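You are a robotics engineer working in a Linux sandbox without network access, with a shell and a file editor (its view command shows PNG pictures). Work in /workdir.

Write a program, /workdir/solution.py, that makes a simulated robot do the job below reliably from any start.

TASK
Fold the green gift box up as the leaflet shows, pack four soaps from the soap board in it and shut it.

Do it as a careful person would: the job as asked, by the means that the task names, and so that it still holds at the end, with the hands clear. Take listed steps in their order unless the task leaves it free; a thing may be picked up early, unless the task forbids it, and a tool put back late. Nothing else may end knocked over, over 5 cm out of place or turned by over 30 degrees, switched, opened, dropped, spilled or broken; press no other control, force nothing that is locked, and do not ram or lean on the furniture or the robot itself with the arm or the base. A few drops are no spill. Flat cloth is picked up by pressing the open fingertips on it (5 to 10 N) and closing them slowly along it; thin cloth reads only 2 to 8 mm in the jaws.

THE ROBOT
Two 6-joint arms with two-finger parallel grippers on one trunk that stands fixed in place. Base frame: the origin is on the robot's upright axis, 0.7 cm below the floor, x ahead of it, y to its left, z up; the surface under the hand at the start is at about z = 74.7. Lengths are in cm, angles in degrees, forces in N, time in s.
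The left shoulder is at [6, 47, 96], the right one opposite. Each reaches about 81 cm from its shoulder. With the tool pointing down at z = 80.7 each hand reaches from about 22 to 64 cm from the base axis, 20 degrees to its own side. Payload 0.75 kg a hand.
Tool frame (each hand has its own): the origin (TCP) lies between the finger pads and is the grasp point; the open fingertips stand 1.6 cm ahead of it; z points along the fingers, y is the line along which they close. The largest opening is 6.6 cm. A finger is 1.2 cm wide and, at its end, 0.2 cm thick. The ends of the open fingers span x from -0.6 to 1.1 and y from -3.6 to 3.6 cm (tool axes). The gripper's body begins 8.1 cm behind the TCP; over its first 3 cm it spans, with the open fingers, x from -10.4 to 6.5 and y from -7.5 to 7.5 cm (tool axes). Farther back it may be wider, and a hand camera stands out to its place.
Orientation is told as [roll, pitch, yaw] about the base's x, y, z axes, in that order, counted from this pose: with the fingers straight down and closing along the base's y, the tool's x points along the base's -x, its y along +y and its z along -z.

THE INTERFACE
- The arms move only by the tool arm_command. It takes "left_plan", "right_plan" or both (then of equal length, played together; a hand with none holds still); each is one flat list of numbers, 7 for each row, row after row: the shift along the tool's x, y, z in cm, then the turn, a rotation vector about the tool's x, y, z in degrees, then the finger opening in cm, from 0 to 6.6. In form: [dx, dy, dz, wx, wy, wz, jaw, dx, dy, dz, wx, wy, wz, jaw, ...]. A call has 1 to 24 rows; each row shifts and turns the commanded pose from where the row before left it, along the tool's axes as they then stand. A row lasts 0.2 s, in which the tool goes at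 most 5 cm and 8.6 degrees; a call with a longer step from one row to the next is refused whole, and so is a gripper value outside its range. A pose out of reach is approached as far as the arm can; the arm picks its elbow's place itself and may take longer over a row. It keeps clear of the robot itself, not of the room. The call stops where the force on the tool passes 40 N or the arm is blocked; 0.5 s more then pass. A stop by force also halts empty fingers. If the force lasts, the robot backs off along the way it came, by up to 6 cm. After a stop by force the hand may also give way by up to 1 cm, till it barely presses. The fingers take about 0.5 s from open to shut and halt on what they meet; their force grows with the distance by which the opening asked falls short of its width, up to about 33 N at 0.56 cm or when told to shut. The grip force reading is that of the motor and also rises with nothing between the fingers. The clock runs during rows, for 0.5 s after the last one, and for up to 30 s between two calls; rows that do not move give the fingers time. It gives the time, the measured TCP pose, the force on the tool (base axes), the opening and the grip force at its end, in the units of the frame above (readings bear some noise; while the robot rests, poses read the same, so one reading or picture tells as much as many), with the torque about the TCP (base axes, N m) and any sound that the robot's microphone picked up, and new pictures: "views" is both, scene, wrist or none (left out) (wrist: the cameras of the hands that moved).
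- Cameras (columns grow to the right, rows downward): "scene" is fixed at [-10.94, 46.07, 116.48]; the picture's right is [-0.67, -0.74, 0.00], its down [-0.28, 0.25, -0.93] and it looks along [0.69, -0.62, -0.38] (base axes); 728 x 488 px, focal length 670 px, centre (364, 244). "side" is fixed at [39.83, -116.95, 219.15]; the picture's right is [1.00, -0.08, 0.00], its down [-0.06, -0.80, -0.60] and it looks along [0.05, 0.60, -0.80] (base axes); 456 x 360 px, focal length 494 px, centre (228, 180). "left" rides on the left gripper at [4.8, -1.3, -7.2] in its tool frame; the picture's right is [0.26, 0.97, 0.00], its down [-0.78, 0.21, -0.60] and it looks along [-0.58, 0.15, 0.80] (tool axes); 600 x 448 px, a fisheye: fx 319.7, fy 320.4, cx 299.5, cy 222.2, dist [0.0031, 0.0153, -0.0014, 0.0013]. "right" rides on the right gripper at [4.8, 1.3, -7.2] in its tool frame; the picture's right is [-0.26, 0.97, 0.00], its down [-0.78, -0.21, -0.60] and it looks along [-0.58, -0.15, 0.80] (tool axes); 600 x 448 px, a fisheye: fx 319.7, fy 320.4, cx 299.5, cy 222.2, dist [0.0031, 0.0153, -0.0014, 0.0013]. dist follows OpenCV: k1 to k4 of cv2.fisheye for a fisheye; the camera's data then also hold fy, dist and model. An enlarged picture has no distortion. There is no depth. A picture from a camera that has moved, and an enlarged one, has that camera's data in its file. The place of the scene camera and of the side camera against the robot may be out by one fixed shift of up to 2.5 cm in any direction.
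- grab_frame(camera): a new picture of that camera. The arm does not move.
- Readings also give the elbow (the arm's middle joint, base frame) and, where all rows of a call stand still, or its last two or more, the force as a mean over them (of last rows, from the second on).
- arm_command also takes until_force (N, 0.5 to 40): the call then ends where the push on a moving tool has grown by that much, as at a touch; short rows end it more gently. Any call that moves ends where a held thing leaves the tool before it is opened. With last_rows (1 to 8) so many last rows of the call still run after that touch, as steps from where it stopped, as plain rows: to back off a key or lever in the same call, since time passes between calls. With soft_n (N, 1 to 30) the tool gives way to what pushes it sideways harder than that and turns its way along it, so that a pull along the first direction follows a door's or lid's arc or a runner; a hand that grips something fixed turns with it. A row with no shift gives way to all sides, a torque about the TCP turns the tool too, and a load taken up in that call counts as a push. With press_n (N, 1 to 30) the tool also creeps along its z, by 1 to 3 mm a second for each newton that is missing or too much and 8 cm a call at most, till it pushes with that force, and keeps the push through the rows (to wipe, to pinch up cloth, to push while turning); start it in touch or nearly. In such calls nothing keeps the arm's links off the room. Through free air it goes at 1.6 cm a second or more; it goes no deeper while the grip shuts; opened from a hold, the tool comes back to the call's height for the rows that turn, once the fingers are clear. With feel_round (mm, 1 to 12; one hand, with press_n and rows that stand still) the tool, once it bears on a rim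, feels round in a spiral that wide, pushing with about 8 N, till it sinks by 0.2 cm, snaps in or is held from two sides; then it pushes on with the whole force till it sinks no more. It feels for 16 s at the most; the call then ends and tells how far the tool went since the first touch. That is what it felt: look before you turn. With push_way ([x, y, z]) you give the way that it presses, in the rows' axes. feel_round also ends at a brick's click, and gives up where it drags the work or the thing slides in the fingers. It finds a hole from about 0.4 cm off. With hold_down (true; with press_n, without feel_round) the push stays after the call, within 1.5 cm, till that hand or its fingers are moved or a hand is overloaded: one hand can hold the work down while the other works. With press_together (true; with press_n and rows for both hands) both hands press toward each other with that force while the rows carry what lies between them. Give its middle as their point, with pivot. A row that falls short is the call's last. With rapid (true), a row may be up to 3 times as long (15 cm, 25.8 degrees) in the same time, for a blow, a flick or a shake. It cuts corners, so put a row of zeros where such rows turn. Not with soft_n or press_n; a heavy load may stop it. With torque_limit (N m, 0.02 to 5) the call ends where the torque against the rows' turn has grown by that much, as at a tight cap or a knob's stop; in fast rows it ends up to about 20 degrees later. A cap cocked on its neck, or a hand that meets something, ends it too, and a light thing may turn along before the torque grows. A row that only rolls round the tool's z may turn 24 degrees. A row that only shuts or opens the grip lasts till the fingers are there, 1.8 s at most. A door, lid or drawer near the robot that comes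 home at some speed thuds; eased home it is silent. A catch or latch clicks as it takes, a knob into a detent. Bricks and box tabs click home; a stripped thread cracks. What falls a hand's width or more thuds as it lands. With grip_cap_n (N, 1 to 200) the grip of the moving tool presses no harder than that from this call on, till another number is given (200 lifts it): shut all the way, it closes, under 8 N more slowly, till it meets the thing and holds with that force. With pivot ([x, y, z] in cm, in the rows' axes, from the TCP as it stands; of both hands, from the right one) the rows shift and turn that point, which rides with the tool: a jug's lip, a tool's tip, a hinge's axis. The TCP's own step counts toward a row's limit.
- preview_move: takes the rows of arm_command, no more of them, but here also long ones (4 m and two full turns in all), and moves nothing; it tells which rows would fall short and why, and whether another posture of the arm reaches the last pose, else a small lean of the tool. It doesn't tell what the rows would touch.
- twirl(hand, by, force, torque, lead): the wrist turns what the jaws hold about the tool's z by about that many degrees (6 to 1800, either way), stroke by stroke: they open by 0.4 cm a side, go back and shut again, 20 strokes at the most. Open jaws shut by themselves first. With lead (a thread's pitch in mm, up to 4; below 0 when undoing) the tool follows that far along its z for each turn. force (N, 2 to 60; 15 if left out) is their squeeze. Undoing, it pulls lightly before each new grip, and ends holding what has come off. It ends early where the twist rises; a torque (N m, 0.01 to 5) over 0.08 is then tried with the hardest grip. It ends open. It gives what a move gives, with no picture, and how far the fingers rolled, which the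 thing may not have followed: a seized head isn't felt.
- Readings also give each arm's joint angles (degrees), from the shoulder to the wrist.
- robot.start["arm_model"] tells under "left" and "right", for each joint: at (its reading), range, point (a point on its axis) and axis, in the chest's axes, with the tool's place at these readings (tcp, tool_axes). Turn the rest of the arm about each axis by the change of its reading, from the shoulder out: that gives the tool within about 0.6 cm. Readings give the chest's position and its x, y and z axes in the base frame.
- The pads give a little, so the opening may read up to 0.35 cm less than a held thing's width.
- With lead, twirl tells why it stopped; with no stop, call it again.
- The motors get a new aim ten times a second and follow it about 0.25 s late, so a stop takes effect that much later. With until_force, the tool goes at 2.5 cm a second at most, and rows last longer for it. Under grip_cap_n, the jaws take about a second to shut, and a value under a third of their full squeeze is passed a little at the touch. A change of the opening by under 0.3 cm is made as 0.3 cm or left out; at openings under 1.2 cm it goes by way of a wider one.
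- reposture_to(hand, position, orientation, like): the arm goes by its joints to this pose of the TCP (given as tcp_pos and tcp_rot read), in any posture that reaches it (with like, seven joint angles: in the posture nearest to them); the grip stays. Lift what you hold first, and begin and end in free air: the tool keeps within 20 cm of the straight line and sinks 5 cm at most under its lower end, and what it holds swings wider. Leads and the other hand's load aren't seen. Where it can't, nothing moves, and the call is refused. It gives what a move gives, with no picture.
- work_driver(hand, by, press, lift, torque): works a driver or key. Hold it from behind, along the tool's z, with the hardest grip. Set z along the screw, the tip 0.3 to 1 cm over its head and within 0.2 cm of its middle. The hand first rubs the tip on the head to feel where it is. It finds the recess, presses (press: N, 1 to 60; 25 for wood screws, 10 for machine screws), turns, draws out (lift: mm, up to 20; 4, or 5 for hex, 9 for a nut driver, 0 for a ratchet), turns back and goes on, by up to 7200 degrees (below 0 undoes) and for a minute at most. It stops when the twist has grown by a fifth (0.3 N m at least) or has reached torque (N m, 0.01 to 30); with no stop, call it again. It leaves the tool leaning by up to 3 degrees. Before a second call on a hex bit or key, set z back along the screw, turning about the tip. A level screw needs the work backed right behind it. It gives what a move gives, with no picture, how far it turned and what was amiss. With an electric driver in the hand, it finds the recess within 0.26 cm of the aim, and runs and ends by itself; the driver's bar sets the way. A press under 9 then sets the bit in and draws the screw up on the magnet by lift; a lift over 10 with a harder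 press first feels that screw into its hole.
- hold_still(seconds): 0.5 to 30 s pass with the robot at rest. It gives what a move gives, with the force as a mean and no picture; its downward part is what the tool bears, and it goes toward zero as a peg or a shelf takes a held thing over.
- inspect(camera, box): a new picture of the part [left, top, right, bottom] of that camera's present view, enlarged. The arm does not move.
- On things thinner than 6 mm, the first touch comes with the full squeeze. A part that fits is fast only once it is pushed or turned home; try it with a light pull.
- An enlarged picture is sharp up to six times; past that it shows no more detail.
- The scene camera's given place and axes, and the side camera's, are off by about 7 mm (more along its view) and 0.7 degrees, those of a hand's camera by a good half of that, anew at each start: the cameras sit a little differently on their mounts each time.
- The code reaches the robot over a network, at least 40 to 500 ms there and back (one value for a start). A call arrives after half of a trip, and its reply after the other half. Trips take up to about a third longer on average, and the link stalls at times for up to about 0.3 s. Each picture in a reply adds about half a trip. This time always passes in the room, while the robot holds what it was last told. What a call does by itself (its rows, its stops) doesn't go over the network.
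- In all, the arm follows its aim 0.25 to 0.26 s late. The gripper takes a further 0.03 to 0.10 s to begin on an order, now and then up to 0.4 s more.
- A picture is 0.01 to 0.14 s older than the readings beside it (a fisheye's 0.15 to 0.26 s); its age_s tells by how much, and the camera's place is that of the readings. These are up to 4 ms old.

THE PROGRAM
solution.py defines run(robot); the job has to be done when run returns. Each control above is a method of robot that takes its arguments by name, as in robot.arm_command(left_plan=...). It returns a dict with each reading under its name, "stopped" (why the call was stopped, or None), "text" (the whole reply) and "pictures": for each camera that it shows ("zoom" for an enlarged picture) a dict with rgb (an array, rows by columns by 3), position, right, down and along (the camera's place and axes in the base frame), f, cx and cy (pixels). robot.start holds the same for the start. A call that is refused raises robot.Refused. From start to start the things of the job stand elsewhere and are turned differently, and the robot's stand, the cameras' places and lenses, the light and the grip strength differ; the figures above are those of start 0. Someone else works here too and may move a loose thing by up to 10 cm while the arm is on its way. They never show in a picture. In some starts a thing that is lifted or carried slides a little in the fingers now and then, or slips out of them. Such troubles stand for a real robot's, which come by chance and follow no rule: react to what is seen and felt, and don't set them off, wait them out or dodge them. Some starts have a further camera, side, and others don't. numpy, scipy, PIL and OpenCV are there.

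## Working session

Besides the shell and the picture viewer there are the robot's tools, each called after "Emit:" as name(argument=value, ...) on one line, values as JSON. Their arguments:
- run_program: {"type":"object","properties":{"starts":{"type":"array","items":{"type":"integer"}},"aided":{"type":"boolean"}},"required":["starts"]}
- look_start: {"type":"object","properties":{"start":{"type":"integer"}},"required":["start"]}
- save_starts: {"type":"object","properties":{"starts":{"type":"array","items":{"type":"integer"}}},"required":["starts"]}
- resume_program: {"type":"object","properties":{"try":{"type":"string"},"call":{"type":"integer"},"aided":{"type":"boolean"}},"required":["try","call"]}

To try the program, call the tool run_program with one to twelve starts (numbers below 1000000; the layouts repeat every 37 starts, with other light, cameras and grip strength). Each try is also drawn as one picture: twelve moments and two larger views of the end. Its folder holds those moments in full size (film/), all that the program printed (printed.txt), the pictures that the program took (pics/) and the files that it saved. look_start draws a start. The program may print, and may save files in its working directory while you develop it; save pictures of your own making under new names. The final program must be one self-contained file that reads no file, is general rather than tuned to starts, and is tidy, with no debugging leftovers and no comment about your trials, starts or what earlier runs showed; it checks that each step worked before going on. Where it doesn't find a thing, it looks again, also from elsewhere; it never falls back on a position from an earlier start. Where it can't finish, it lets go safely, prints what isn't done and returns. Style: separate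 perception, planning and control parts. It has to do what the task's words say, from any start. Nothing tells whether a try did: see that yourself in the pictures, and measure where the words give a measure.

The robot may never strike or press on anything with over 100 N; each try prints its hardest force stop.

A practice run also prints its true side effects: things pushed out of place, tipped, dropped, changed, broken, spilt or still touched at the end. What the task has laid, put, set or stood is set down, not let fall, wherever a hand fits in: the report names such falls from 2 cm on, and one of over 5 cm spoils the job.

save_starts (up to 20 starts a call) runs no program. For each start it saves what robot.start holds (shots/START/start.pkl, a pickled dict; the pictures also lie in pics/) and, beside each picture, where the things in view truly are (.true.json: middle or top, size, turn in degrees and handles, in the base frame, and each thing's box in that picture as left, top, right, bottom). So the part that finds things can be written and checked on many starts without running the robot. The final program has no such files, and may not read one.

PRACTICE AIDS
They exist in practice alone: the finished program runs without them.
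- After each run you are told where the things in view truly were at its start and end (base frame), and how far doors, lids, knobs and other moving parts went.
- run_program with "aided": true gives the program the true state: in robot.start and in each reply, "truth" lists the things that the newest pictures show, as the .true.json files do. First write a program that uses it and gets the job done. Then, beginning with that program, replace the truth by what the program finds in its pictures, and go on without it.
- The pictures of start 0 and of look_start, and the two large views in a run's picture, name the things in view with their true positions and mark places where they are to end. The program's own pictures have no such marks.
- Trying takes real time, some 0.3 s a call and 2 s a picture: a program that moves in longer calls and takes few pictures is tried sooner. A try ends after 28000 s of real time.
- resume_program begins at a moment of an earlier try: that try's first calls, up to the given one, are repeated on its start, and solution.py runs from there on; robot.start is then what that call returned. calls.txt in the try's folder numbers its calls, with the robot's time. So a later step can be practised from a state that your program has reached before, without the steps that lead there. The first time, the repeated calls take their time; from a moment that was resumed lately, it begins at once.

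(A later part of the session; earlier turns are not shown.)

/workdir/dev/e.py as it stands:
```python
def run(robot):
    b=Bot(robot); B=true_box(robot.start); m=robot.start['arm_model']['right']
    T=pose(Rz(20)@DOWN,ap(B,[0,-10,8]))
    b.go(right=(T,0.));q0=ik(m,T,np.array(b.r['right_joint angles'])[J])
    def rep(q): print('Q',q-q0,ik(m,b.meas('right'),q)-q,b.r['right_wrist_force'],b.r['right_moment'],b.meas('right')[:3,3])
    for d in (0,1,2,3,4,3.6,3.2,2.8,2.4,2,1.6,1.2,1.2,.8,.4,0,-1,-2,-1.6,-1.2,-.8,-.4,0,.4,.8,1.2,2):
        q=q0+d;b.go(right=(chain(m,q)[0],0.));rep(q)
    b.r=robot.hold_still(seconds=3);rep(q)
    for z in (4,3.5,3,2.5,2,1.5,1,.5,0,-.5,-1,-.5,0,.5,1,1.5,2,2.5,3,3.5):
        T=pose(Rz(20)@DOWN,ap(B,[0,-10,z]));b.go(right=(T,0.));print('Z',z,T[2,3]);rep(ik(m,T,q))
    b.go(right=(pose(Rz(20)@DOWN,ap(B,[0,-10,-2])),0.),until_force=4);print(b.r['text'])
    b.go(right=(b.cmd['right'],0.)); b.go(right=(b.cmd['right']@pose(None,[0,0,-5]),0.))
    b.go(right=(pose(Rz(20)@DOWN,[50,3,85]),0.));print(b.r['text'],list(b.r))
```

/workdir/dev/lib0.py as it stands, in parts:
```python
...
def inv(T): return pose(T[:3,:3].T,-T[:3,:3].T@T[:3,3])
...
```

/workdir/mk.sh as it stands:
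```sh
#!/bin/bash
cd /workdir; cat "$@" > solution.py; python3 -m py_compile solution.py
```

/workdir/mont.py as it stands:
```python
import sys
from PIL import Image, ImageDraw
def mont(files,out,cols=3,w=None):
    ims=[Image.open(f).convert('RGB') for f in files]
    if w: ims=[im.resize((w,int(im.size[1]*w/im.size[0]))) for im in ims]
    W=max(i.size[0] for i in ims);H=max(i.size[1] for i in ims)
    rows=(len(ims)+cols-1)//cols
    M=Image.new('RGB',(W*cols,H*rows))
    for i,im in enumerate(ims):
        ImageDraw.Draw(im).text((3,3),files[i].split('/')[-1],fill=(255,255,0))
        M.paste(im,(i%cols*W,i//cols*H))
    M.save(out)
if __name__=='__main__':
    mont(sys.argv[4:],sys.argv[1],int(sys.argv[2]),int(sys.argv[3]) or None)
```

```bash
cd /workdir; python3 - <<'E'
import pickle,numpy as np
S=set()
for s in range(40):
    d=pickle.load(open(f'shots/{s}/start.pkl','rb'))
    m=d['arm_model']['right'];p=np.array(m['point'])
    S.add((tuple(p[1]),round(d['chest position'][2],1),round(np.linalg.norm(p[3]-p[1]),1),round(np.linalg.norm(p[5]-p[3]),1),round(np.linalg.norm(p[5]-m['tcp']),1)))
print(S, np.linalg.norm(p[5]-m['tcp']))
E
mkdir -p src; cat > src/10_geometry.py <<'E'
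import numpy as np
import cv2
from scipy.ndimage import map_coordinates
from scipy.spatial.transform import Rotation

# ======================================================================================
# Geometry (cm and degrees; a pose is a 4 x 4 matrix)
# ======================================================================================

EX, EY, EZ = np.eye(3)
DOWN = np.diag([-1.0, 1.0, -1.0])
HANDS = ("left", "right")


def sind(a):
    return np.sin(np.radians(a))


def cosd(a):
    return np.cos(np.radians(a))


def atand(y, x):
    return np.degrees(np.arctan2(y, x))


def wrap(a):
    return (a + 180.0) % 360.0 - 180.0


def length(v):
    return np.linalg.norm(v, axis=-1)


def unit(v):
    v = np.asarray(v, float)
    return v / (length(v)[..., None] + 1e-12)


def turn(vector):
    """Rotation matrix of a rotation vector."""
    x, y, z = np.radians(vector)
    angle = (x * x + y * y + z * z) ** 0.5 + 1e-12
    k = np.array([[0, -z, y], [z, 0, -x], [-y, x, 0]]) / angle
    return np.eye(3) + np.sin(angle) * k + (1 - np.cos(angle)) * k @ k


def turn_vector(rotation):
    return Rotation.from_matrix(rotation).as_rotvec(degrees=True)


def pose(rotation=None, place=(0, 0, 0)):
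    T = np.eye(4)
    if rotation is not None:
        T[:3, :3] = rotation
    T[:3, 3] = place
    return T


def shift(x=0.0, y=0.0, z=0.0):
    return pose(None, (x, y, z))


def flat_pose(x, y, yaw, z=0.0):
    return pose(turn(EZ * yaw), (x, y, z))


def yaw_of(T):
    return atand(T[1, 0], T[0, 0])


def about(point, vector):
    """The rigid motion that turns by a rotation vector about a point."""
    R = turn(vector)
    return pose(R, np.asarray(point) - R @ point)


def inverse(T):
    return pose(T[:3, :3].T, -T[:3, :3].T @ T[:3, 3])


def apply(T, points):
    return np.asarray(points, float) @ T[:3, :3].T + T[:3, 3]


def blend(A, B, t):
    R = A[:3, :3] @ turn(turn_vector(A[:3, :3].T @ B[:3, :3]) * t)
    return pose(R, A[:3, 3] * (1 - t) + B[:3, 3] * t)


def separation(A, B):
    """Distance and angle between two poses."""
    cosine = (np.trace(A[:3, :3].T @ B[:3, :3]) - 1) / 2
    return length(A[:3, 3] - B[:3, 3]), np.degrees(np.arccos(np.clip(cosine, -1, 1)))


class Kinematics:
    """One six-joint arm. Joint angles are counted as for the right arm."""

    JOINTS = [0, 1, 3, 4, 5, 6]

    def __init__(self, start, hand):
        model = start["arm_model"][hand]
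        points = np.array(model["point"])
        self.sign = np.array([1, 1, 1, 1, 1, 1] if hand == "right" else [-1, 1, 1, -1, 1, -1])
        self.limits = np.sort(np.array(model["range"])[self.JOINTS] * self.sign[:, None])
        self.shoulder = points[1] + np.round(start["chest position"], 1)
        upper = points[3] - points[1]
        self.upper = length(upper)
        self.fore = length(points[5] - points[3])
        self.hand = length(points[5] - model["tcp"])
        heading = model["at"][0] * self.sign[0]
        self.crook = atand(upper @ turn(EZ * heading)[:, 0], upper[2]) - model["at"][1]

    def links(self, q):
        """Tool pose, elbow, wrist and the six joint axes."""
        waist = turn(EZ * q[0])
        lean = q[1] + self.crook
        elbow = self.shoulder + waist @ [sind(lean), 0, cosd(lean)] * self.upper
        fore = waist @ turn(EY * (q[1] + q[2]))
        wrist = elbow + fore[:, 2] * self.fore
        rolled = fore @ turn(EZ * q[3])
        tool = rolled @ turn(EY * q[4]) @ turn(EZ * q[5])
        axes = np.array([EZ, waist[:, 1], waist[:, 1], fore[:, 2], rolled[:, 1], tool[:, 2]])
        return pose(tool, wrist + tool[:, 2] * self.hand), elbow, wrist, axes

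    def forward(self, q):
        return self.links(q)[0]

    def jacobian(self, q):
        """Shift of the TCP and turn of the tool for one degree of each joint."""
        T, elbow, wrist, axes = self.links(q)
        centres = np.array([self.shoulder, self.shoulder, elbow, wrist, wrist, wrist])
        return np.c_[np.radians(np.cross(axes, T[:3, 3] - centres)), axes].T

    def solve(self, T, near=None):
        """Joint angles for a pose (the arm stretched towards it, where it is too far)."""
        d = T[:3, 3] - T[:3, 2] * self.hand - self.shoulder
        reach = min(length(d), self.upper + self.fore - 1e-6)
        cosine = (reach ** 2 - self.upper ** 2 - self.fore ** 2) / (2 * self.upper * self.fore)
        bend = np.degrees(np.arccos(np.clip(cosine, -1, 1)))
        lean = atand(length(d[:2]), d[2]) - atand(self.fore * sind(bend), self.upper + self.fore * cosd(bend))
        heading = atand(d[1], d[0])
        W = (turn(EZ * heading) @ turn(EY * (lean + bend))).T @ T[:3, :3]
        roll = atand(W[1, 2], W[0, 2])
        pitch = atand(np.hypot(W[0, 2], W[1, 2]), W[2, 2])
        spin = atand(W[2, 1], -W[2, 0])
        if near is not None and abs(wrap(roll - near[3])) > 90:
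            roll, pitch, spin = wrap(roll + 180), -pitch, wrap(spin + 180)
        return np.array([heading, lean - self.crook, bend + self.crook, roll, pitch, spin])


E
cat > src/50_arm.py <<'E'
# ======================================================================================
# Control: the arms
# ======================================================================================

class Arm:
    """Turns true tool poses into rows, allowing for encoder offsets, sag and friction.

    A joint trails its command by a fixed play against its last motion. A Kalman filter
    learns that play, the sag and the error of the assumed commanded pose from free moves.
    """

    PLAY = np.array([0.2, 1.15, 0.3, 0.13, 0.32, 0.25])
    SAG = np.array([0.0, 0.55, 0.3, 0.0, 0.0, 0.0])
    NOISE = np.array([0.07, 0.17, 0.17, 0.12, 0.17, 0.2])

    def __init__(self, start, hand):
        self.hand = hand
        self.kin = Kinematics(start, hand)
        self.offset = np.zeros(6)
        self.read(start)
        self.aim = self.joints.copy()
        self.jaw = float(np.clip(self.gap, 0, 6.6))
        self.heading = np.zeros(6)
        self.commanded = self.kin.forward(self.joints - self.SAG)
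        self.anchor = self.commanded[:3, 3].copy()
        self.state = np.r_[np.zeros(6), self.PLAY, self.SAG]
        self.spread = np.diag(np.r_[[0.2] * 6, self.PLAY * 0.25, 0.05, 0.3, 0.2, 0.1, 0.1, 0.1] ** 2)

    def read(self, reply):
        name = self.hand + "_"
        R = Rotation.from_euler("xyz", reply[name + "tcp_rot"], degrees=True).as_matrix() @ DOWN
        self.reading = pose(R, reply[name + "tcp_pos"])
        q = np.array(reply[name + "joint angles"])[Kinematics.JOINTS] * self.kin.sign
        J = self.kin.jacobian(q)[:3]
        miss = self.reading[:3, 3] - self.kin.forward(q)[:3, 3]
        self.joints = q + J.T @ np.linalg.solve(J @ J.T + 0.01 * np.eye(3), miss)
        self.gap = reply[name + "finger_gap"]
        self.force = np.array(reply[name + "wrist_force"])

    @property
    def pose(self):
        """Where the tool truly is."""
        return self.kin.forward(self.joints + self.offset)

    @property
    def goal(self):
        """The true pose that the tool was last sent to."""
        return self.kin.forward(self.aim + self.offset)

    def _lag_model(self, q):
        arm = self.kin.forward(q)[:3, 3] - self.anchor
        carry = np.eye(6)
        carry[:3, 3:] = np.radians(np.cross(np.eye(3), arm)).T
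        J = self.kin.jacobian(q)
        to_joints = np.linalg.solve(J.T @ J + 1e-3 * np.eye(6), J.T)
        return np.c_[to_joints @ carry, -np.diag(self.heading), np.eye(6)]

    def row(self, q_true, jaw):
        """The row that brings the joints to these true angles."""
        q = q_true - self.offset
        self.heading = np.clip(self.heading + (q - self.aim) / 0.12, -1, 1)
        self.aim, self.jaw = q, float(np.clip(jaw, 0, 6.6))
        step = inverse(self.commanded) @ self.kin.forward(q - self._lag_model(q) @ self.state)
        move, spin = step[:3, 3], turn_vector(step[:3, :3])
        move = move * min(1, 4.95 / (length(move) + 1e-9))
        spin = spin * min(1, 8.55 / (length(spin) + 1e-9))
        self.commanded = self.commanded @ pose(turn(spin), move)
        return [float(x) for x in (*move, *spin, self.jaw)]

    def learn(self):
        """Update the lag model after a move that ended in free air."""
        H = self._lag_model(self.aim)
        noise = self.NOISE + self.PLAY * (1 - np.abs(self.heading))
        self.spread += np.diag(np.r_[[0] * 12, self.NOISE * 0.15] ** 2)
        gain = self.spread @ H.T @ np.linalg.inv(H @ self.spread @ H.T + np.diag(noise ** 2))
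        self.state += gain @ np.clip(self.joints - self.aim, -4 * noise, 4 * noise)
        self.spread -= gain @ H @ self.spread

    def resynchronise(self):
        """After a stop the commanded pose is known only roughly: start from the readings."""
        self.aim = self.joints.copy()
        self.heading[:] = 0
        self.state[:6] = 0
        self.commanded = self.kin.forward(self.joints - self.state[12:])
        self.anchor = self.commanded[:3, 3].copy()
        self.spread[:6, :] = self.spread[:, :6] = 0
        self.spread[:6, :6] = np.eye(6)


E
cat > dev/x.py <<'E'
import pickle,builtins
np.set_printoptions(precision=2,suppress=True,linewidth=200)
_log=open('log.txt','w')
def print(*a): builtins.print(*a,file=_log,flush=True)
def keep(r,name): pickle.dump(r,open(name+'.pkl','wb'))
def tr(r):
    o=[]
    for t in r.get('truth',[]):
        if t['name']=='green gift box': o.insert(0,f"box{t['centre']} {t['yaw']%360-180} t{t['tilt']}")
        elif 'now' in t and abs(t['now'])>=1: o.append(''.join(w[0] for w in t['name'].split()[3:])+'=%d'%t['now'])
    return ' '.join(o[:1]+sorted(o[1:]))
def true_box(r):
    th={t['name'][15:]:t for t in r['truth'] if t['name'].startswith('green')}
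    M={'back wall':(0,-8.16),'right side':(-9.65,0),'left side':(9.65,0),'front wall':(0,8.15)}
    A=np.array([M[k] for k in M if k in th]+[(0,0)]);Bq=np.array([th[k]['pivot'][:2] for k in M if k in th]+[th['']['centre'][:2]])
    a=A-A.mean(0);b=Bq-Bq.mean(0);an=atand((a[:,0]*b[:,1]-a[:,1]*b[:,0]).sum(),(a*b).sum())
    return flat_pose(*(Bq.mean(0)-turn(EZ*an)[:2,:2]@A.mean(0)),an,(np.mean(th['']['foot_top_z'])+th['']['centre'][2])/2)
class Bot:
    def __init__(s,robot):
        s.robot=robot;s.r=robot.start;s.n=0
        s.a={h:Arm(s.r,h) for h in HANDS}
    def save(s):
        pickle.dump((s.n,{h:{k:v for k,v in a.__dict__.items() if k!='kin'} for h,a in s.a.items()},getattr(s,'ex',None)),open('st%03d.pkl'%s.n,'wb'))
    def load(s,run,n):
        s.n,d,s.ex=pickle.load(open('/workdir/runs/%s/st%03d.pkl'%(run,n),'rb'))
        for h in d: s.a[h].__dict__.update(d[h])
    def zoom(s,P,rad=20,cam='scene'):
        p=s.cams[cam];d=np.array(P)-p['position'];z=d@p['along'];x=p['cx']+p['f']*(d@p['right'])/z;y=p['cy']+p['f']*(d@p['down'])/z;r=p['f']*rad/z
        s.r=s.robot.inspect(camera=cam,box=[int(max(0,x-r)),int(max(0,y-r*.67)),int(min(2*p['cx'],x+r)),int(min(2*p['cy'],y+r*.67))]);s.n+=1;s.save()
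    def go(s,left=None,right=None,v=2.5,w=6.,views=None,tag='',free=True,**kw):
        paths={h:p if isinstance(p,list) else [p] for h,p in (('left',left),('right',right)) if p is not None}
        rows={h:[] for h in paths}
        for i in range(max(map(len,paths.values()))):
            n=1
            for h,p in paths.items():
                d,a=separation(s.a[h].goal,p[min(i,len(p)-1)][0]);n=max(n,int(np.ceil(d/v)),int(np.ceil(a/w)))
            for h,p in paths.items():
                T,j=p[min(i,len(p)-1)];a=s.a[h];A=a.goal;j0=a.jaw
                for k in range(1,n+1): rows[h].append(a.row(a.kin.solve(blend(A,T,k/n),a.aim+a.offset),j0+(j-j0)*k/n))
        N=len(next(iter(rows.values())))
        for i in range(0,N,24):
            args={h+'_plan':[x for r in rows[h][i:i+24] for x in r] for h in rows}
            if views and i+24>=N: args['views']=views
            s.r=s.robot.arm_command(**args,**kw); s.n+=1
            odd=[l for l in s.r['text'].split('\n') if not l.startswith(('left_','right_','chest','clock','truth')) and 'joints allow' not in l and 'picture' not in l]
            if odd: print('  !!',[l[:200] for l in odd])
            if s.r['stopped']: break
        for h in HANDS: s.a[h].read(s.r)
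        for h in rows:
            a=s.a[h]
            print(s.n,tag,h[0],'e',a.pose[:3,3]-a.goal[:3,3],'er',turn_vector(a.pose[:3,:3]@a.goal[:3,:3].T).round(1),'F',a.force.round(0),'gap',a.gap,s.r[h+'_finger_force'],tr(s.r))
            if s.r['stopped'] or 'out of reach' in s.r['text']: a.resynchronise()
            elif free: a.learn()
        s.save()
        return s.r
E
cat > dev/cal4.py <<'E'
import pickle,sys
exec(open('/workdir/src/10_geometry.py').read());exec(open('/workdir/src/50_arm.py').read())
from scipy.optimize import least_squares
np.set_printoptions(precision=2,suppress=True,linewidth=200)
data=pickle.load(open('/workdir/dev/cal1.pkl','rb'))
for d in sorted(set(x['d'] for x in data)):
    D=[x for x in data if x['d']==d];a=Arm(D[0]['r'],'right');D=[x for x in D if x['n']>90 and x['e']<.2];Q=[];M=[]
    for x in D:
        a.read(x['r']);Q.append(a.joints);p=x['p'];M.append(inverse(a.reading)@pose(np.array([p['right'],p['down'],p['along']]).T,p['position']))
        assert abs(a.kin.solve(a.reading,a.joints)-a.joints).max()<3,(a.kin.solve(a.reading),a.joints)
    M=np.mean(M,0)
    def res(w):
        o=[]
        for q,x in zip(Q,D):
            C=a.kin.forward(q+w[:6])@M@pose(turn(w[9:12]),w[6:9]);o.append(np.r_[C[:3,3]-x['C'][:3,3]+w[12:],turn_vector(C[:3,:3]@x['C'][:3,:3].T)*.3])
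        return np.r_[np.ravel(o),w*.05/np.r_[.5,.5,.5,2,2,2,[.3]*6,[.05]*3]]
    o=least_squares(res,np.zeros(15),loss='soft_l1',f_scale=.1);print(d,o.x.round(2).tolist(),o.fun[:-15].reshape(-1,6).std(0))
    if d.endswith('4'): print(o.fun[:-15].reshape(-1,6).T[:2])
E
python3 dev/cal4.py
```

```text
{((np.float64(6.0), np.float64(-47.0), np.float64(0.0)), 96.0, np.float64(30.6), np.float64(30.0), np.float64(20.0))} 19.971361996619056
runs/005_start27 [1.09, -0.01, 0.14, -3.38, -0.66, 3.1, 0.21, 0.35, 0.45, -0.1, 0.3, 0.27, -0.08, 0.12, -0.05] [0.08 0.04 0.03 0.03 0.04 0.03]
runs/005_start4 [-0.69, 0.08, -0.3, 1.37, 2.28, -2.47, -0.37, 0.13, 0.41, -0.03, 0.1, 0.05, 0.58, -0.18, -0.14] [0.19 0.08 0.05 0.02 0.03 0.04]
[[-0.03  0.01 -0.04 -0.03 -0.04  0.02 -0.1  -0.09 -0.09  0.02 -0.05 -0.04  0.02  0.   -0.09  0.04 -0.02  0.1  -0.05 -0.08  0.46  0.01 -0.09  0.05  0.07 -0.01  0.08  0.07  0.86]
 [-0.01 -0.02  0.04 -0.05  0.11  0.    0.08 -0.03 -0.05  0.1  -0.08  0.07 -0.08 -0.07 -0.01 -0.    0.12 -0.08 -0.    0.02  0.15  0.07  0.12 -0.    0.01 -0.02 -0.04  0.02 -0.28]]
```

```bash
cd /workdir; cat >> dev/x.py <<'E'
def tipat(R,p,side=0,jaw=0.): return (pose(R,np.array(p)-R@[.25,side*jaw/2,1.6]),jaw)
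def setup4(robot):
    b=Bot(robot); b.a['right'].offset=np.array([-0.69,0.08,-0.3,1.37,2.28,-2.47])
    b.cams=pickle.load(open('/workdir/shots/4/start.pkl','rb'))['pictures']
    return b,shift(-.58,.18,.14)@true_box(robot.start)
E
cat > dev/e.py <<'E'
def run(robot):
    b,B=setup4(robot)
    W=lambda t:(B@t[0],t[1])
    R0=turn(EZ*90)@DOWN   # tool y = -u ; inner finger side=-1
    P=lambda a,z,j,u=-9.2:W(tipat(turn(EY*a)@R0,[u,-2,z],-1,j))
    b.go(right=P(-3,8,6.6));b.go(right=P(-3,2,6.6));b.go(right=P(-3,.6,6.6))
    b.go(right=P(-3,-.2,6.6),free=False,views='wrist');b.zoom(apply(B,[-10,0,3]),12)
    for a,j in ((-3,5.7),(5,5.4),(12,5.0),(20,4),(25,2),(30,.8),(40,.8)):
        b.go(right=P(a,-.2,j),free=False,w=3,tag=(a,j));b.zoom(apply(B,[-10,0,3]),12)
    b.go(right=P(40,-.2,6.6),free=False,v=.7);b.go(right=P(10,-.2,6.6),free=False);b.go(right=P(10,9,6.6));b.zoom(apply(B,[-10,0,3]),12)
    for i in range(3): print(tr(robot.hold_still(seconds=10)))
E
cat > r.sh <<'E'
#!/bin/bash
# show log of last run and montage its pictures: r.sh cols width
cd /workdir; D=$(ls -d runs/* | tail -1); echo $D; cut -c1-${3:-190} $D/log.txt; tail -5 $D/printed.txt; rm -f pics/m.png
python3 mont.py pics/m.png ${1:-4} ${2:-480} $(ls $D/pics/*.png | grep -v /000_)
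E
chmod +x r.sh; ./mk.sh src/10* src/50* dev/x.py dev/e.py
```

```text
(no output)
```

Emit:
run_program(starts=[4], aided=true)

```text
start 4: the program ran to its end; ended at 65 s after 26 calls; force stops 0; side effects: none; picture: runs/007_start4/film.png
truly, at the start (base frame, cm): green gift box middle [42.7, -7.5, 74.9], turned 177.0 degrees; soap middle [38.5, 33.1, 76.6], turned -148.0 degrees; green gift box inside top [42.7, -7.6, 75.1], turned 177.0 degrees; soap middle [47.3, 20.7, 76.6], turned -147.0 degrees; soap middle [42.3, 26.4, 76.6], turned -144.0 degrees; soap middle [33.5, 38.8, 76.6], turned -143.0 degrees; green gift box right front ear middle [30.9, 4.0, 74.9], turned to -0.0 degrees (shut 90.0, open 0.0); green gift box right side middle [30.3, -6.8, 74.9], turned to 0.0 degrees (shut 90.0, open 0.0); green gift box front wall middle [43.3, 3.4, 74.9], turned to -0.0 degrees (shut 90.0, open 0.0); green gift box wall top middle [43.5, 6.5, 74.9], turned to -0.0 degrees (shut 90.0, open 0.0); green gift box inner wall middle [43.7, 9.6, 74.9], turned to -0.0 degrees (shut 90.0, open 0.0); green gift box right back ear middle [29.7, -17.5, 74.9], turned to 0.0 degrees (shut 90.0, open 0.0); green gift box back wall middle [42.0, -18.4, 74.9], turned to -0.0 degrees (shut 90.0, open 0.0); green gift box left front ear middle [55.7, 2.5, 74.9], turned to -0.0 degrees (shut 90.0, open 0.0); green gift box left side middle [55.1, -8.2, 74.9], turned to 0.0 degrees (shut 90.0, open 0.0); soap board middle [40.4, 29.7, 75.2], turned -145.0 degrees
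truly, at the end (base frame, cm): green gift box middle [44.2, -7.5, 74.9], turned 176.0 degrees; soap middle [38.5, 33.1, 76.6], turned -148.0 degrees; green gift box inside top [44.2, -7.6, 75.1], turned 176.0 degrees; soap middle [47.3, 20.7, 76.6], turned -147.0 degrees; soap middle [42.3, 26.4, 76.6], turned -144.0 degrees; soap middle [33.5, 38.8, 76.6], turned -143.0 degrees; green gift box right side middle [31.8, -6.5, 74.9], turned to 0.0 degrees (shut 90.0, open 0.0); green gift box right back ear middle [31.0, -17.3, 74.9], turned to 0.3 degrees (shut 90.0, open 0.0); green gift box right front ear middle [32.6, 4.2, 74.9], turned to 0.2 degrees (shut 90.0, open 0.0); green gift box back wall middle [43.4, -18.4, 74.9], turned to -0.0 degrees (shut 90.0, open 0.0); green gift box front wall middle [45.0, 3.4, 74.9], turned to 0.0 degrees (shut 90.0, open 0.0); green gift box right lid wing middle [31.3, -28.2, 74.9], turned to 0.0 degrees (shut 90.0, open 0.0); green gift box wall top middle [45.3, 6.5, 74.9], turned to 0.0 degrees (shut 90.0, open 0.0); green gift box lid middle [42.6, -28.7, 74.9], turned to -0.0 degrees (shut 90.0, open 0.0); green gift box inner wall middle [45.5, 9.5, 74.9], turned to 0.0 degrees (shut 90.0, open 0.0); green gift box left side middle [56.6, -8.4, 74.9], turned to -0.0 degrees (shut 90.0, open 0.0)
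truly, parts that move: green gift box right front ear turns from 90 (shut) to 0 (open) degrees: -0 at the start, -0 to 0.2 on the way, 0.2 at the end; green gift box right side turns from 90 (shut) to 0 (open) degrees: 0 at the start, 0 to 0 on the way, 0 at the end; green gift box front wall turns from 90 (shut) to 0 (open) degrees: -0 at the start, -0 to -0 on the way, 0 at the end; green gift box wall top turns from 90 (shut) to 0 (open) degrees: -0 at the start, -0 to -0 on the way, 0 at the end; green gift box inner wall turns from 90 (shut) to 0 (open) degrees: -0 at the start, -0 to -0 on the way, 0 at the end; green gift box right back ear turns from 90 (shut) to 0 (open) degrees: 0 at the start, 0 to 0.3 on the way, 0.3 at the end; green gift box back wall turns from 90 (shut) to 0 (open) degrees: -0 at the start, -0 to -0 on the way, -0 at the end; green gift box left front ear turns from 90 (shut) to 0 (open) degrees: -0 at the start, -0 to -0 on the way, -0 at the end
```

```bash
cd /workdir; ./r.sh 4 420
```

```text
runs/007_start4
1  r e [0.15 0.2  0.  ] er [-0.2 -0.1  0. ] F [ 4.  7. -3.] gap 6.6 0.2 box[42.7, -7.5, 74.9] -3.0 t0
2  r e [-0.06 -0.09 -0.24] er [-0.1 -0.3 -0. ] F [1. 1. 2.] gap 6.6 0.0 box[42.7, -7.5, 74.9] -3.0 t0
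3  r e [-0.27 -0.1  -0.23] er [-0.2  0.3 -0.2] F [-2. -2.  4.] gap 6.6 0.0 box[42.7, -7.5, 74.9] -3.0 t0
4  r e [-0.22 -0.01  0.37] er [-0.1  0.1  0.7] F [-4. -4. 16.] gap 6.6 0.2 box[42.7, -7.5, 74.9] -3.0 t0
6 (-3, 5.7) r e [-0.05  0.05  0.33] er [0.5 0.2 0.1] F [-7. -6.  8.] gap 5.75 2.7 box[43.2, -7.6, 74.9] -4.0 t0
8 (5, 5.4) r e [-0.05  0.07  0.34] er [ 0.3 -0.   0.1] F [-5. -5.  4.] gap 5.42 0.0 box[43.2, -7.6, 74.9] -4.0 t0
10 (12, 5.0) r e [-0.09  0.07  0.36] er [0.3 0.1 0.1] F [-6. -6.  7.] gap 5.08 0.0 box[43.2, -7.6, 74.9] -4.0 t0
12 (20, 4) r e [-0.17  0.06  0.31] er [0.4 0.1 0.3] F [-7. -6.  7.] gap 3.95 0.1 box[43.1, -7.6, 74.9] -4.0 t0
14 (25, 2) r e [-0.29  0.08  0.4 ] er [0.4 0.2 0.1] F [-8. -5.  6.] gap 1.98 0.2 box[43.5, -7.6, 74.9] -4.0 t0
16 (30, 0.8) r e [-0.26  0.07  0.39] er [0.5 0.3 0.3] F [-8. -6.  6.] gap 0.72 0.0 box[43.8, -7.6, 74.9] -5.0 t0
18 (40, 0.8) r e [-0.12  0.1   0.42] er [0.7 0.2 0.2] F [-8. -6.  5.] gap 0.72 0.1 box[43.9, -7.6, 74.9] -5.0 t0
20  r e [0.35 0.05 0.46] er [ 1.  -0.4 -0.3] F [ 8.  7. -1.] gap 6.55 0.0 box[44.2, -7.5, 74.9] -4.0 t0
21  r e [0.26 0.12 0.37] er [ 0.7 -0.  -0.2] F [5. 5. 1.] gap 6.58 0.1 box[44.2, -7.5, 74.9] -4.0 t0
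22  r e [-0.07 -0.22 -0.02] er [0.2 0.2 0.2] F [-0.  0. -3.] gap 6.58 0.1 box[44.2, -7.5, 74.9] -4.0 t0
box[44.2, -7.5, 74.9] -4.0 t0
box[44.2, -7.5, 74.9] -4.0 t0
box[44.2, -7.5, 74.9] -4.0 t0
```

View /workdir/pics/m.png

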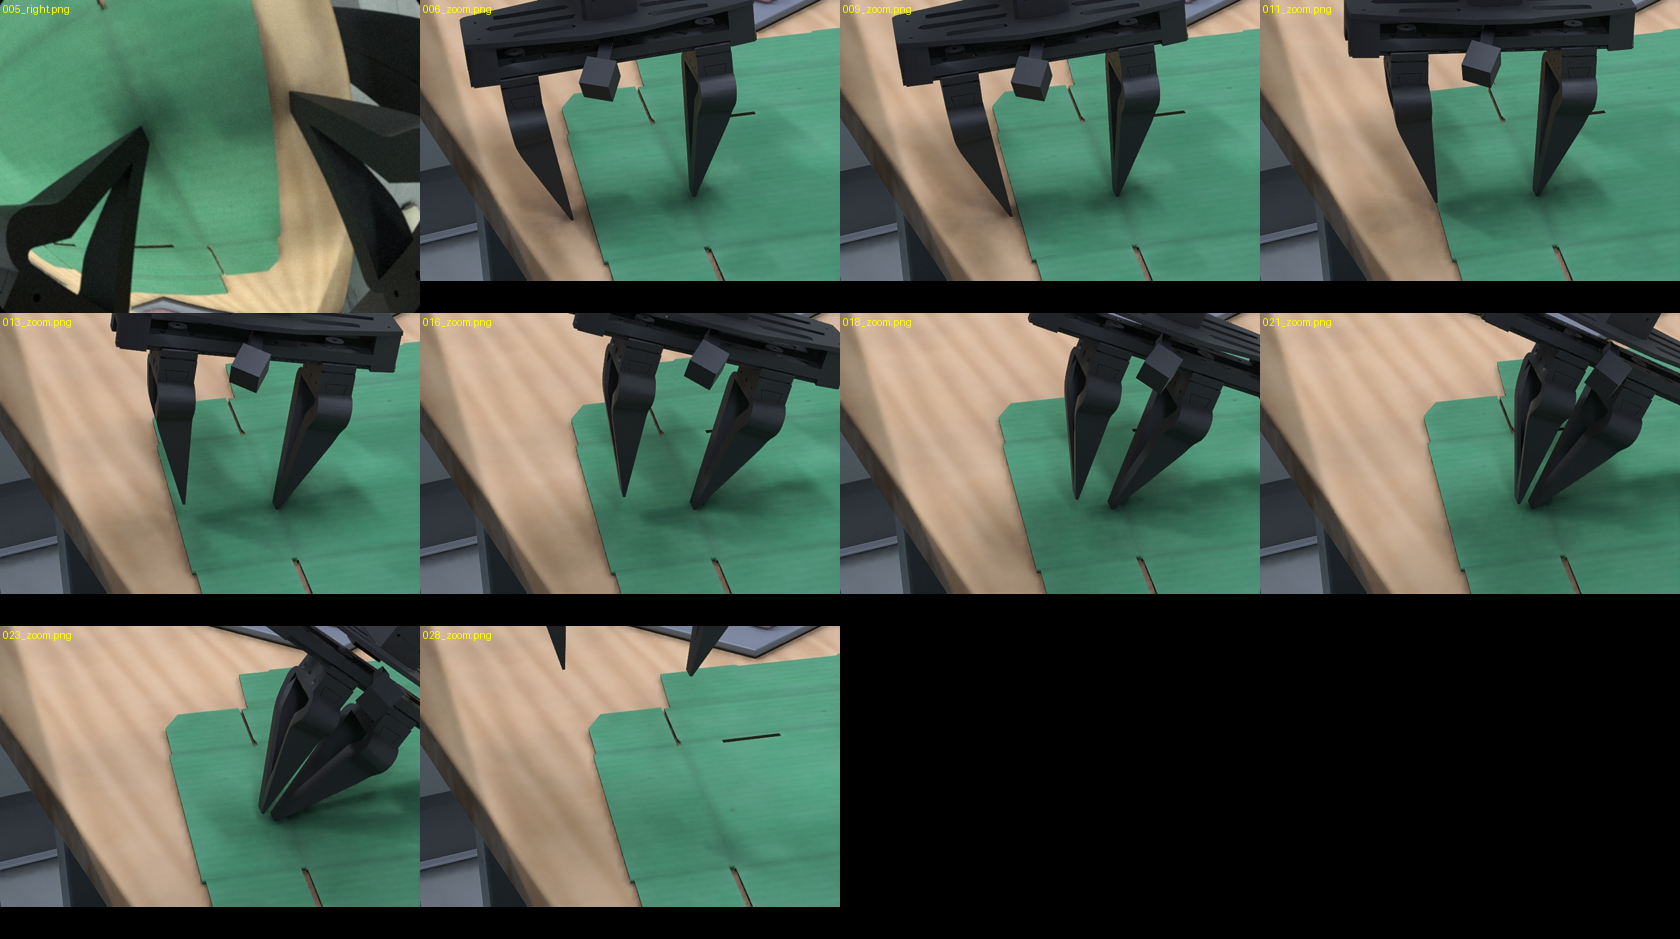

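```bash
cd /workdir; cat >> dev/x.py <<'E'
def tool(lean_dir,lean,yaw):
    "wrist leans toward heading lean_dir by lean; yaw: heading of tool -x"
    return turn(np.cross(EZ,[cosd(lean_dir),sind(lean_dir),0])*lean)@turn(EZ*yaw)@DOWN
E
cat > dev/e.py <<'E'
def run(robot):
    b,B=setup4(robot)
    W=lambda t:(B@t[0],t[1])
    L=lambda z:W(tipat(tool(110,35,-70),[2,5,z]))
    b.go(right=W(tipat(tool(180,25,0),[-16,-3,9])))
    b.go(left=L(8));b.go(left=L(1.5));b.go(left=L(-.7),free=False)
    def P(a,r,lean=25,dz=0): return W(tipat(tool(180,lean,0),[-9.65-r*cosd(a)-.55,-3,r*sind(a)+dz+.6*sind(abs(lean))]))
    def P(a,r,lean=25,dz=0): return W(tipat(tool(180,lean,90),[-9.65-r*cosd(a)-.2,-3,r*sind(a)+dz]))
    b.go(right=P(0,6.3,dz=2));b.go(right=P(0,6.3,dz=-.1),free=False)
    b.go(right=P(0,5.1,dz=-.1),free=False,v=.4);b.zoom(apply(B,[-10,0,3]),12)
    for a,r in ((5,5.1),(12,5.1),(25,5.0),(40,4.5),(60,4)):
        b.go(right=P(a,r),free=False,v=.4,tag=(a,r))
    b.zoom(apply(B,[-10,0,3]),12)
    for a in (20,90,40,120,50,150,60):
        a0=b.ex if hasattr(b,'ex') else 60
        b.go(right=[P(x,4) for x in np.linspace(a0,a,5)[1:]],tag=a,v=1);b.ex=a
        if a in (150,60): b.zoom(apply(B,[-10,0,3]),12)
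    for i in (1,2,4,8,16): print(tr(robot.hold_still(seconds=i)))
E
./mk.sh src/10* src/50* dev/x.py dev/e.py
```

```text
(no output)
```

Emit:
run_program(starts=[4], aided=true)

```text
start 4: the program ran to its end; ended at 69 s after 28 calls; force stops 0; side effects: gift box is still touched; picture: runs/008_start4/film.png
truly, at the start (base frame, cm): green gift box middle [42.7, -7.5, 74.9], turned 177.0 degrees; soap middle [38.5, 33.1, 76.6], turned -148.0 degrees; green gift box inside top [42.7, -7.6, 75.1], turned 177.0 degrees; soap middle [47.3, 20.7, 76.6], turned -147.0 degrees; soap middle [42.3, 26.4, 76.6], turned -144.0 degrees; soap middle [33.5, 38.8, 76.6], turned -143.0 degrees; green gift box right front ear middle [30.9, 4.0, 74.9], turned to -0.0 degrees (shut 90.0, open 0.0); green gift box right side middle [30.3, -6.8, 74.9], turned to 0.0 degrees (shut 90.0, open 0.0); green gift box front wall middle [43.3, 3.4, 74.9], turned to -0.0 degrees (shut 90.0, open 0.0); green gift box wall top middle [43.5, 6.5, 74.9], turned to -0.0 degrees (shut 90.0, open 0.0); green gift box inner wall middle [43.7, 9.6, 74.9], turned to -0.0 degrees (shut 90.0, open 0.0); green gift box right back ear middle [29.7, -17.5, 74.9], turned to 0.0 degrees (shut 90.0, open 0.0); green gift box back wall middle [42.0, -18.4, 74.9], turned to -0.0 degrees (shut 90.0, open 0.0); green gift box left front ear middle [55.7, 2.5, 74.9], turned to -0.0 degrees (shut 90.0, open 0.0); green gift box left side middle [55.1, -8.2, 74.9], turned to 0.0 degrees (shut 90.0, open 0.0); soap board middle [40.4, 29.7, 75.2], turned -145.0 degrees
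truly, at the end (base frame, cm): green gift box middle [42.8, -7.7, 74.9], turned 177.0 degrees; soap middle [38.5, 33.1, 76.6], turned -148.0 degrees; green gift box inside top [42.8, -7.8, 75.1], turned 177.0 degrees; soap middle [47.3, 20.7, 76.6], turned -147.0 degrees; soap middle [42.3, 26.4, 76.6], turned -144.0 degrees; soap middle [33.5, 38.8, 76.6], turned -143.0 degrees; green gift box front wall middle [43.5, 3.3, 74.9], turned to 0.0 degrees (shut 90.0, open 0.0); green gift box right side middle [30.4, -6.9, 74.9], turned to 0.0 degrees (shut 90.0, open 0.0); green gift box wall top middle [43.7, 6.3, 74.9], turned to -0.0 degrees (shut 90.0, open 0.0); green gift box right back ear middle [29.8, -17.6, 74.9], turned to 0.0 degrees (shut 90.0, open 0.0); green gift box inner wall middle [43.9, 9.4, 74.9], turned to -0.0 degrees (shut 90.0, open 0.0); green gift box left front ear middle [55.9, 2.3, 74.9], turned to -0.0 degrees (shut 90.0, open 0.0); green gift box left side middle [55.2, -8.4, 74.9], turned to 0.0 degrees (shut 90.0, open 0.0); green gift box right front ear middle [31.1, 3.8, 74.9], turned to -0.0 degrees (shut 90.0, open 0.0); green gift box back wall middle [42.2, -18.6, 74.9], turned to -0.0 degrees (shut 90.0, open 0.0); green gift box left back ear middle [54.6, -19.1, 74.9], turned to 0.0 degrees (shut 90.0, open 0.0)
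truly, parts that move: green gift box right front ear turns from 90 (shut) to 0 (open) degrees: -0 at the start, -0 to -0 on the way, -0 at the end; green gift box right side turns from 90 (shut) to 0 (open) degrees: 0 at the start, 0 to 0 on the way, 0 at the end; green gift box front wall turns from 90 (shut) to 0 (open) degrees: -0 at the start, -0 to -0 on the way, 0 at the end; green gift box wall top turns from 90 (shut) to 0 (open) degrees: -0 at the start, -0 to -0 on the way, -0 at the end; green gift box inner wall turns from 90 (shut) to 0 (open) degrees: -0 at the start, -0 to -0 on the way, -0 at the end; green gift box right back ear turns from 90 (shut) to 0 (open) degrees: 0 at the start, 0 to 0 on the way, 0 at the end; green gift box back wall turns from 90 (shut) to 0 (open) degrees: -0 at the start, -0 to -0 on the way, -0 at the end; green gift box left front ear turns from 90 (shut) to 0 (open) degrees: -0 at the start, -0 to -0 on the way, -0 at the end
```

```bash
cd /workdir; ./r.sh 4 420
```

```text
runs/008_start4
1  r e [0.04 0.06 0.28] er [ 0.4  0.  -0.3] F [ 2.  7. -3.] gap 0.0 24.7 box[42.7, -7.5, 74.9] -3.0 t0
2  l e [-0.25  0.28 -1.05] er [1.2 0.5 0.1] F [-6.  6.  2.] gap 0.0 25.9 box[42.7, -7.5, 74.9] -3.0 t0
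3  l e [-0.15 -0.12 -0.21] er [ 0.4 -0.1 -0.8] F [1. 0. 4.] gap 0.0 25.4 box[42.7, -7.5, 74.9] -3.0 t0
4  l e [ 0.04 -0.37  0.85] er [-0.8 -0.6 -0.4] F [-8.  8. 11.] gap 0.0 26.0 box[42.8, -7.6, 74.9] -3.0 t0
  !! ["right hand out of reach, approached as far as the arm can: row 13 (row 13: the arm would meet the robot's body; short by 0.3 cm and 5.0 degrees)"]
5  r e [0.14 0.03 1.63] er [  9.1  -0.9 -19. ] F [2. 1. 2.] gap 0.0 25.1 box[42.8, -7.6, 74.9] -3.0 t0
  !! ["right hand out of reach, approached as far as the arm can: row 1 (row 1: the arm would meet the robot's body; short by 1.9 cm and 6.0 degrees)"]
6  r e [0.14 0.04 3.73] er [  9.1  -0.9 -18.9] F [1. 2. 3.] gap 0.0 25.1 box[42.8, -7.6, 74.9] -3.0 t0
  !! ["right hand out of reach, approached as far as the arm can: row 1 (row 1: the arm would meet the robot's body; short by 1.2 cm and 3.0 degrees)"]
7  r e [-1.06  0.11  3.73] er [  9.1  -0.9 -18.9] F [0. 2. 2.] gap 0.0 25.0 box[42.8, -7.6, 74.9] -3.0 t0
  !! ["right hand out of reach, approached as far as the arm can: row 1 (row 1: the arm would meet the robot's body; short by 1.1 cm and 3.0 degrees)"]
9 (5, 5.1) r e [-1.08  0.1   3.19] er [  9.   -0.9 -18.9] F [1. 1. 3.] gap 0.0 25.2 box[42.8, -7.6, 74.9] -3.0 t0
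  !! ["right hand out of reach, approached as far as the arm can: row 1 (row 1: the arm would meet the robot's body; short by 1.1 cm and 3.0 degrees)"]
10 (12, 5.1) r e [-1.17  0.11  2.57] er [  9.   -0.9 -18.9] F [-0.  2.  3.] gap 0.0 25.9 box[42.8, -7.6, 74.9] -3.0 t0
  !! ["right hand out of reach, approached as far as the arm can: row 1 (row 1: the arm would meet the robot's body; short by 1.0 cm and 4.0 degrees)"]
11 (25, 5.0) r e [-1.63  0.13  1.52] er [  9.   -0.9 -18.9] F [-1.  0.  2.] gap 0.0 25.7 box[42.8, -7.6, 74.9] -3.0 t0
  !! ["right hand out of reach, approached as far as the arm can: row 1 (row 1: the arm would meet the robot's body; short by 0.9 cm and 3.0 degrees)"]
12 (40, 4.5) r e [-2.71  0.19  0.74] er [  9.   -0.9 -18.9] F [1. 1. 4.] gap 0.0 25.4 box[42.8, -7.6, 74.9] -3.0 t0
  !! ["right hand out of reach, approached as far as the arm can: row 1 (row 1: the arm would meet the robot's body; short by 0.8 cm and 2.0 degrees)"]
13 (60, 4) r e [-4.16  0.27  0.17] er [  9.   -0.9 -18.9] F [-0.  0.  2.] gap 0.0 25.4 box[42.8, -7.6, 74.9] -3.0 t0
  !! ["right hand out of reach, approached as far as the arm can: row 1 (row 1: the arm would meet the robot's body; short by 1.4 cm and 6.0 degrees)"]
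15 20 r e [-2.4   0.17  2.27] er [  9.   -0.9 -18.9] F [0. 2. 3.] gap 0.0 25.5 box[42.8, -7.6, 74.9] -3.0 t0
  !! ["right hand out of reach, approached as far as the arm can: row 1 (row 1: the arm would meet the robot's body; short by 1.3 cm and 6.0 degrees)"]
16 90 r e [-6.15  0.39 -0.38] er [  9.   -0.9 -18.9] F [0. 0. 2.] gap 0.0 25.2 box[42.8, -7.6, 74.9] -3.0 t0
  !! ["right hand out of reach, approached as far as the arm can: row 1 (row 1: the arm would meet the robot's body; short by 1.1 cm and 4.0 degrees)"]
17 40 r e [-3.09  0.21  1.05] er [  9.   -0.9 -18.9] F [1. 1. 3.] gap 0.0 25.9 box[42.8, -7.6, 74.9] -3.0 t0
  !! ["right hand out of reach, approached as far as the arm can: row 1 (row 1: the arm would meet the robot's body; short by 1.2 cm and 5.0 degrees)"]
18 120 r e [-8.15  0.5   0.16] er [  9.   -0.9 -18.9] F [0. 1. 3.] gap 0.0 25.4 box[42.8, -7.6, 74.9] -3.0 t0
  !! ["right hand out of reach, approached as far as the arm can: row 1 (row 1: the arm would meet the robot's body; short by 1.2 cm and 3.0 degrees)"]
19 50 r e [-3.59  0.24  0.56] er [  9.   -0.9 -18.9] F [0. 0. 3.] gap 0.0 25.5 box[42.8, -7.6, 74.9] -3.0 t0
  !! ["right hand out of reach, approached as far as the arm can: row 1 (row 1: the arm would meet the robot's body; short by 1.2 cm and 4.0 degrees)"]
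20 150 r e [-9.61  0.58  1.62] er [  9.   -0.9 -18.9] F [1. 1. 2.] gap 0.0 25.5 box[42.8, -7.6, 74.9] -3.0 t0
  !! ["right hand out of reach, approached as far as the arm can: row 1 (row 1: the arm would meet the robot's body; short by 1.3 cm and 3.0 degrees)"]
22 60 r e [-4.16  0.27  0.16] er [  9.   -0.9 -18.9] F [0. 1. 2.] gap 0.0 25.3 box[42.8, -7.6, 74.9] -3.0 t0
box[42.8, -7.6, 74.9] -3.0 t0
box[42.8, -7.6, 74.9] -3.0 t0
box[42.8, -7.6, 74.9] -3.0 t0
box[42.8, -7.6, 74.9] -3.0 t0
box[42.8, -7.7, 74.9] -3.0 t0
```

View /workdir/pics/m.png

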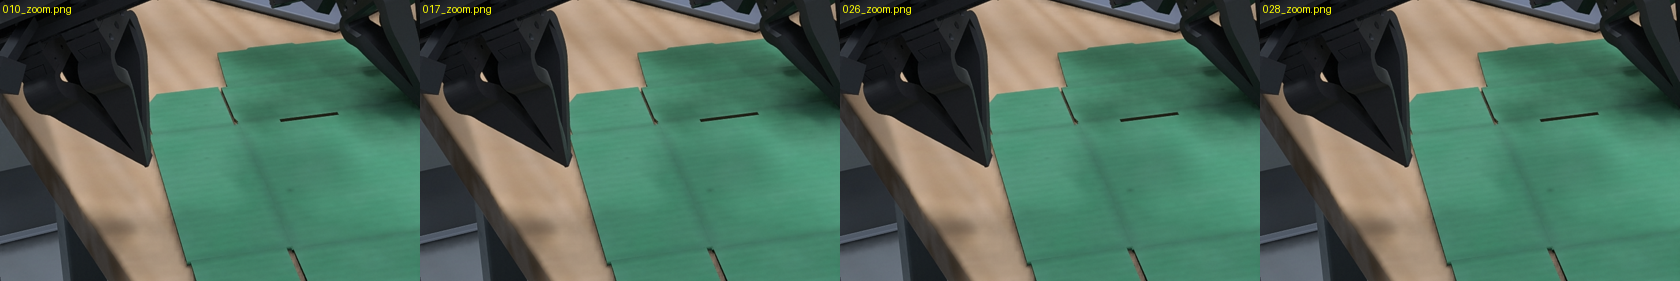

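```bash
cd /workdir; python3 - <<'E'
s=open('dev/x.py').read()
s=s.replace("        s.save()\n        return s.r","        s.save()\n        if 'out of reach' in s.r['text'] and not getattr(s,'lax',0): raise SystemExit\n        return s.r")
open('dev/x.py','w').write(s)
s=open('dev/e.py').read()
s=s.replace("lean=25,dz=0): return W(tipat(tool(180,lean,90)","lean=3,dz=0): return W(tipat(tool(180,lean,90)").replace("tool(180,25,0),[-16","tool(180,0,90),[-16")
s=s.replace("    b.go(left=L(8))","""    def pv(*Ts):
        A=b.a['right'].commanded;rows=[]
        for T in Ts: D=inverse(A)@T;rows+=[*map(float,D[:3,3]),*map(float,turn_vector(D[:3,:3])),0.];A=T
        return robot.preview_move(right_plan=rows)['text']
    for z in (60,66,72,76,78,82,86,88):
        print(z,pv(*[pose(turn(EZ*90)@DOWN,[x,-10,z]) for x in np.arange(32,9,-1.)])[26:110])
    b.go(left=L(8))""")
open('dev/e.py','w').write(s)
E
./mk.sh src/10* src/50* dev/x.py dev/e.py
```

```text
(no output)
```

Emit:
run_program(starts=[4], aided=true)

```text
start 4: the program ran to its end; ended at 18 s after 14 calls; force stops 0; side effects: gift box is still touched; picture: runs/009_start4/film.png
truly, at the start (base frame, cm): green gift box middle [42.7, -7.5, 74.9], turned 177.0 degrees; soap middle [38.5, 33.1, 76.6], turned -148.0 degrees; green gift box inside top [42.7, -7.6, 75.1], turned 177.0 degrees; soap middle [47.3, 20.7, 76.6], turned -147.0 degrees; soap middle [42.3, 26.4, 76.6], turned -144.0 degrees; soap middle [33.5, 38.8, 76.6], turned -143.0 degrees; green gift box right front ear middle [30.9, 4.0, 74.9], turned to -0.0 degrees (shut 90.0, open 0.0); green gift box right side middle [30.3, -6.8, 74.9], turned to 0.0 degrees (shut 90.0, open 0.0); green gift box front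 wall middle [43.3, 3.4, 74.9], turned to -0.0 degrees (shut 90.0, open 0.0); green gift box wall top middle [43.5, 6.5, 74.9], turned to -0.0 degrees (shut 90.0, open 0.0); green gift box inner wall middle [43.7, 9.6, 74.9], turned to -0.0 degrees (shut 90.0, open 0.0); green gift box right back ear middle [29.7, -17.5, 74.9], turned to 0.0 degrees (shut 90.0, open 0.0); green gift box back wall middle [42.0, -18.4, 74.9], turned to -0.0 degrees (shut 90.0, open 0.0); green gift box left front ear middle [55.7, 2.5, 74.9], turned to -0.0 degrees (shut 90.0, open 0.0); green gift box left side middle [55.1, -8.2, 74.9], turned to 0.0 degrees (shut 90.0, open 0.0); soap board middle [40.4, 29.7, 75.2], turned -145.0 degrees
truly, at the end (base frame, cm): green gift box middle [42.9, -7.8, 74.9], turned 176.0 degrees; soap middle [38.5, 33.1, 76.6], turned -148.0 degrees; green gift box inside top [42.9, -8.0, 75.1], turned 176.0 degrees; soap middle [47.3, 20.7, 76.6], turned -147.0 degrees; soap middle [42.3, 26.4, 76.6], turned -144.0 degrees; soap middle [33.5, 38.8, 76.6], turned -143.0 degrees; green gift box right side middle [30.5, -7.0, 74.9], turned to 0.0 degrees (shut 90.0, open 0.0); green gift box front wall middle [43.6, 3.1, 74.9], turned to 0.0 degrees (shut 90.0, open 0.0); green gift box wall top middle [43.8, 6.2, 74.9], turned to 0.0 degrees (shut 90.0, open 0.0); green gift box right back ear middle [29.9, -17.7, 74.9], turned to 0.0 degrees (shut 90.0, open 0.0); green gift box inner wall middle [44.0, 9.2, 74.9], turned to 0.0 degrees (shut 90.0, open 0.0); green gift box left front ear middle [56.0, 2.2, 74.9], turned to 0.0 degrees (shut 90.0, open 0.0); green gift box left side middle [55.3, -8.6, 74.9], turned to 0.0 degrees (shut 90.0, open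 0.0); green gift box right front ear middle [31.3, 3.7, 74.9], turned to 0.0 degrees (shut 90.0, open 0.0); green gift box back wall middle [42.2, -18.7, 74.9], turned to -0.0 degrees (shut 90.0, open 0.0); green gift box right lid wing middle [30.3, -28.7, 74.9], turned to 0.0 degrees (shut 90.0, open 0.0)
truly, parts that move: green gift box right front ear turns from 90 (shut) to 0 (open) degrees: -0 at the start, -0 to -0 on the way, 0 at the end; green gift box right side turns from 90 (shut) to 0 (open) degrees: 0 at the start, 0 to 0 on the way, 0 at the end; green gift box front wall turns from 90 (shut) to 0 (open) degrees: -0 at the start, -0 to -0 on the way, 0 at the end; green gift box wall top turns from 90 (shut) to 0 (open) degrees: -0 at the start, -0 to -0 on the way, 0 at the end; green gift box inner wall turns from 90 (shut) to 0 (open) degrees: -0 at the start, -0 to -0 on the way, 0 at the end; green gift box right back ear turns from 90 (shut) to 0 (open) degrees: 0 at the start, 0 to 0 on the way, 0 at the end; green gift box back wall turns from 90 (shut) to 0 (open) degrees: -0 at the start, -0 to -0 on the way, -0 at the end; green gift box left front ear turns from 90 (shut) to 0 (open) degrees: -0 at the start, -0 to -0 on the way, 0 at the end
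```

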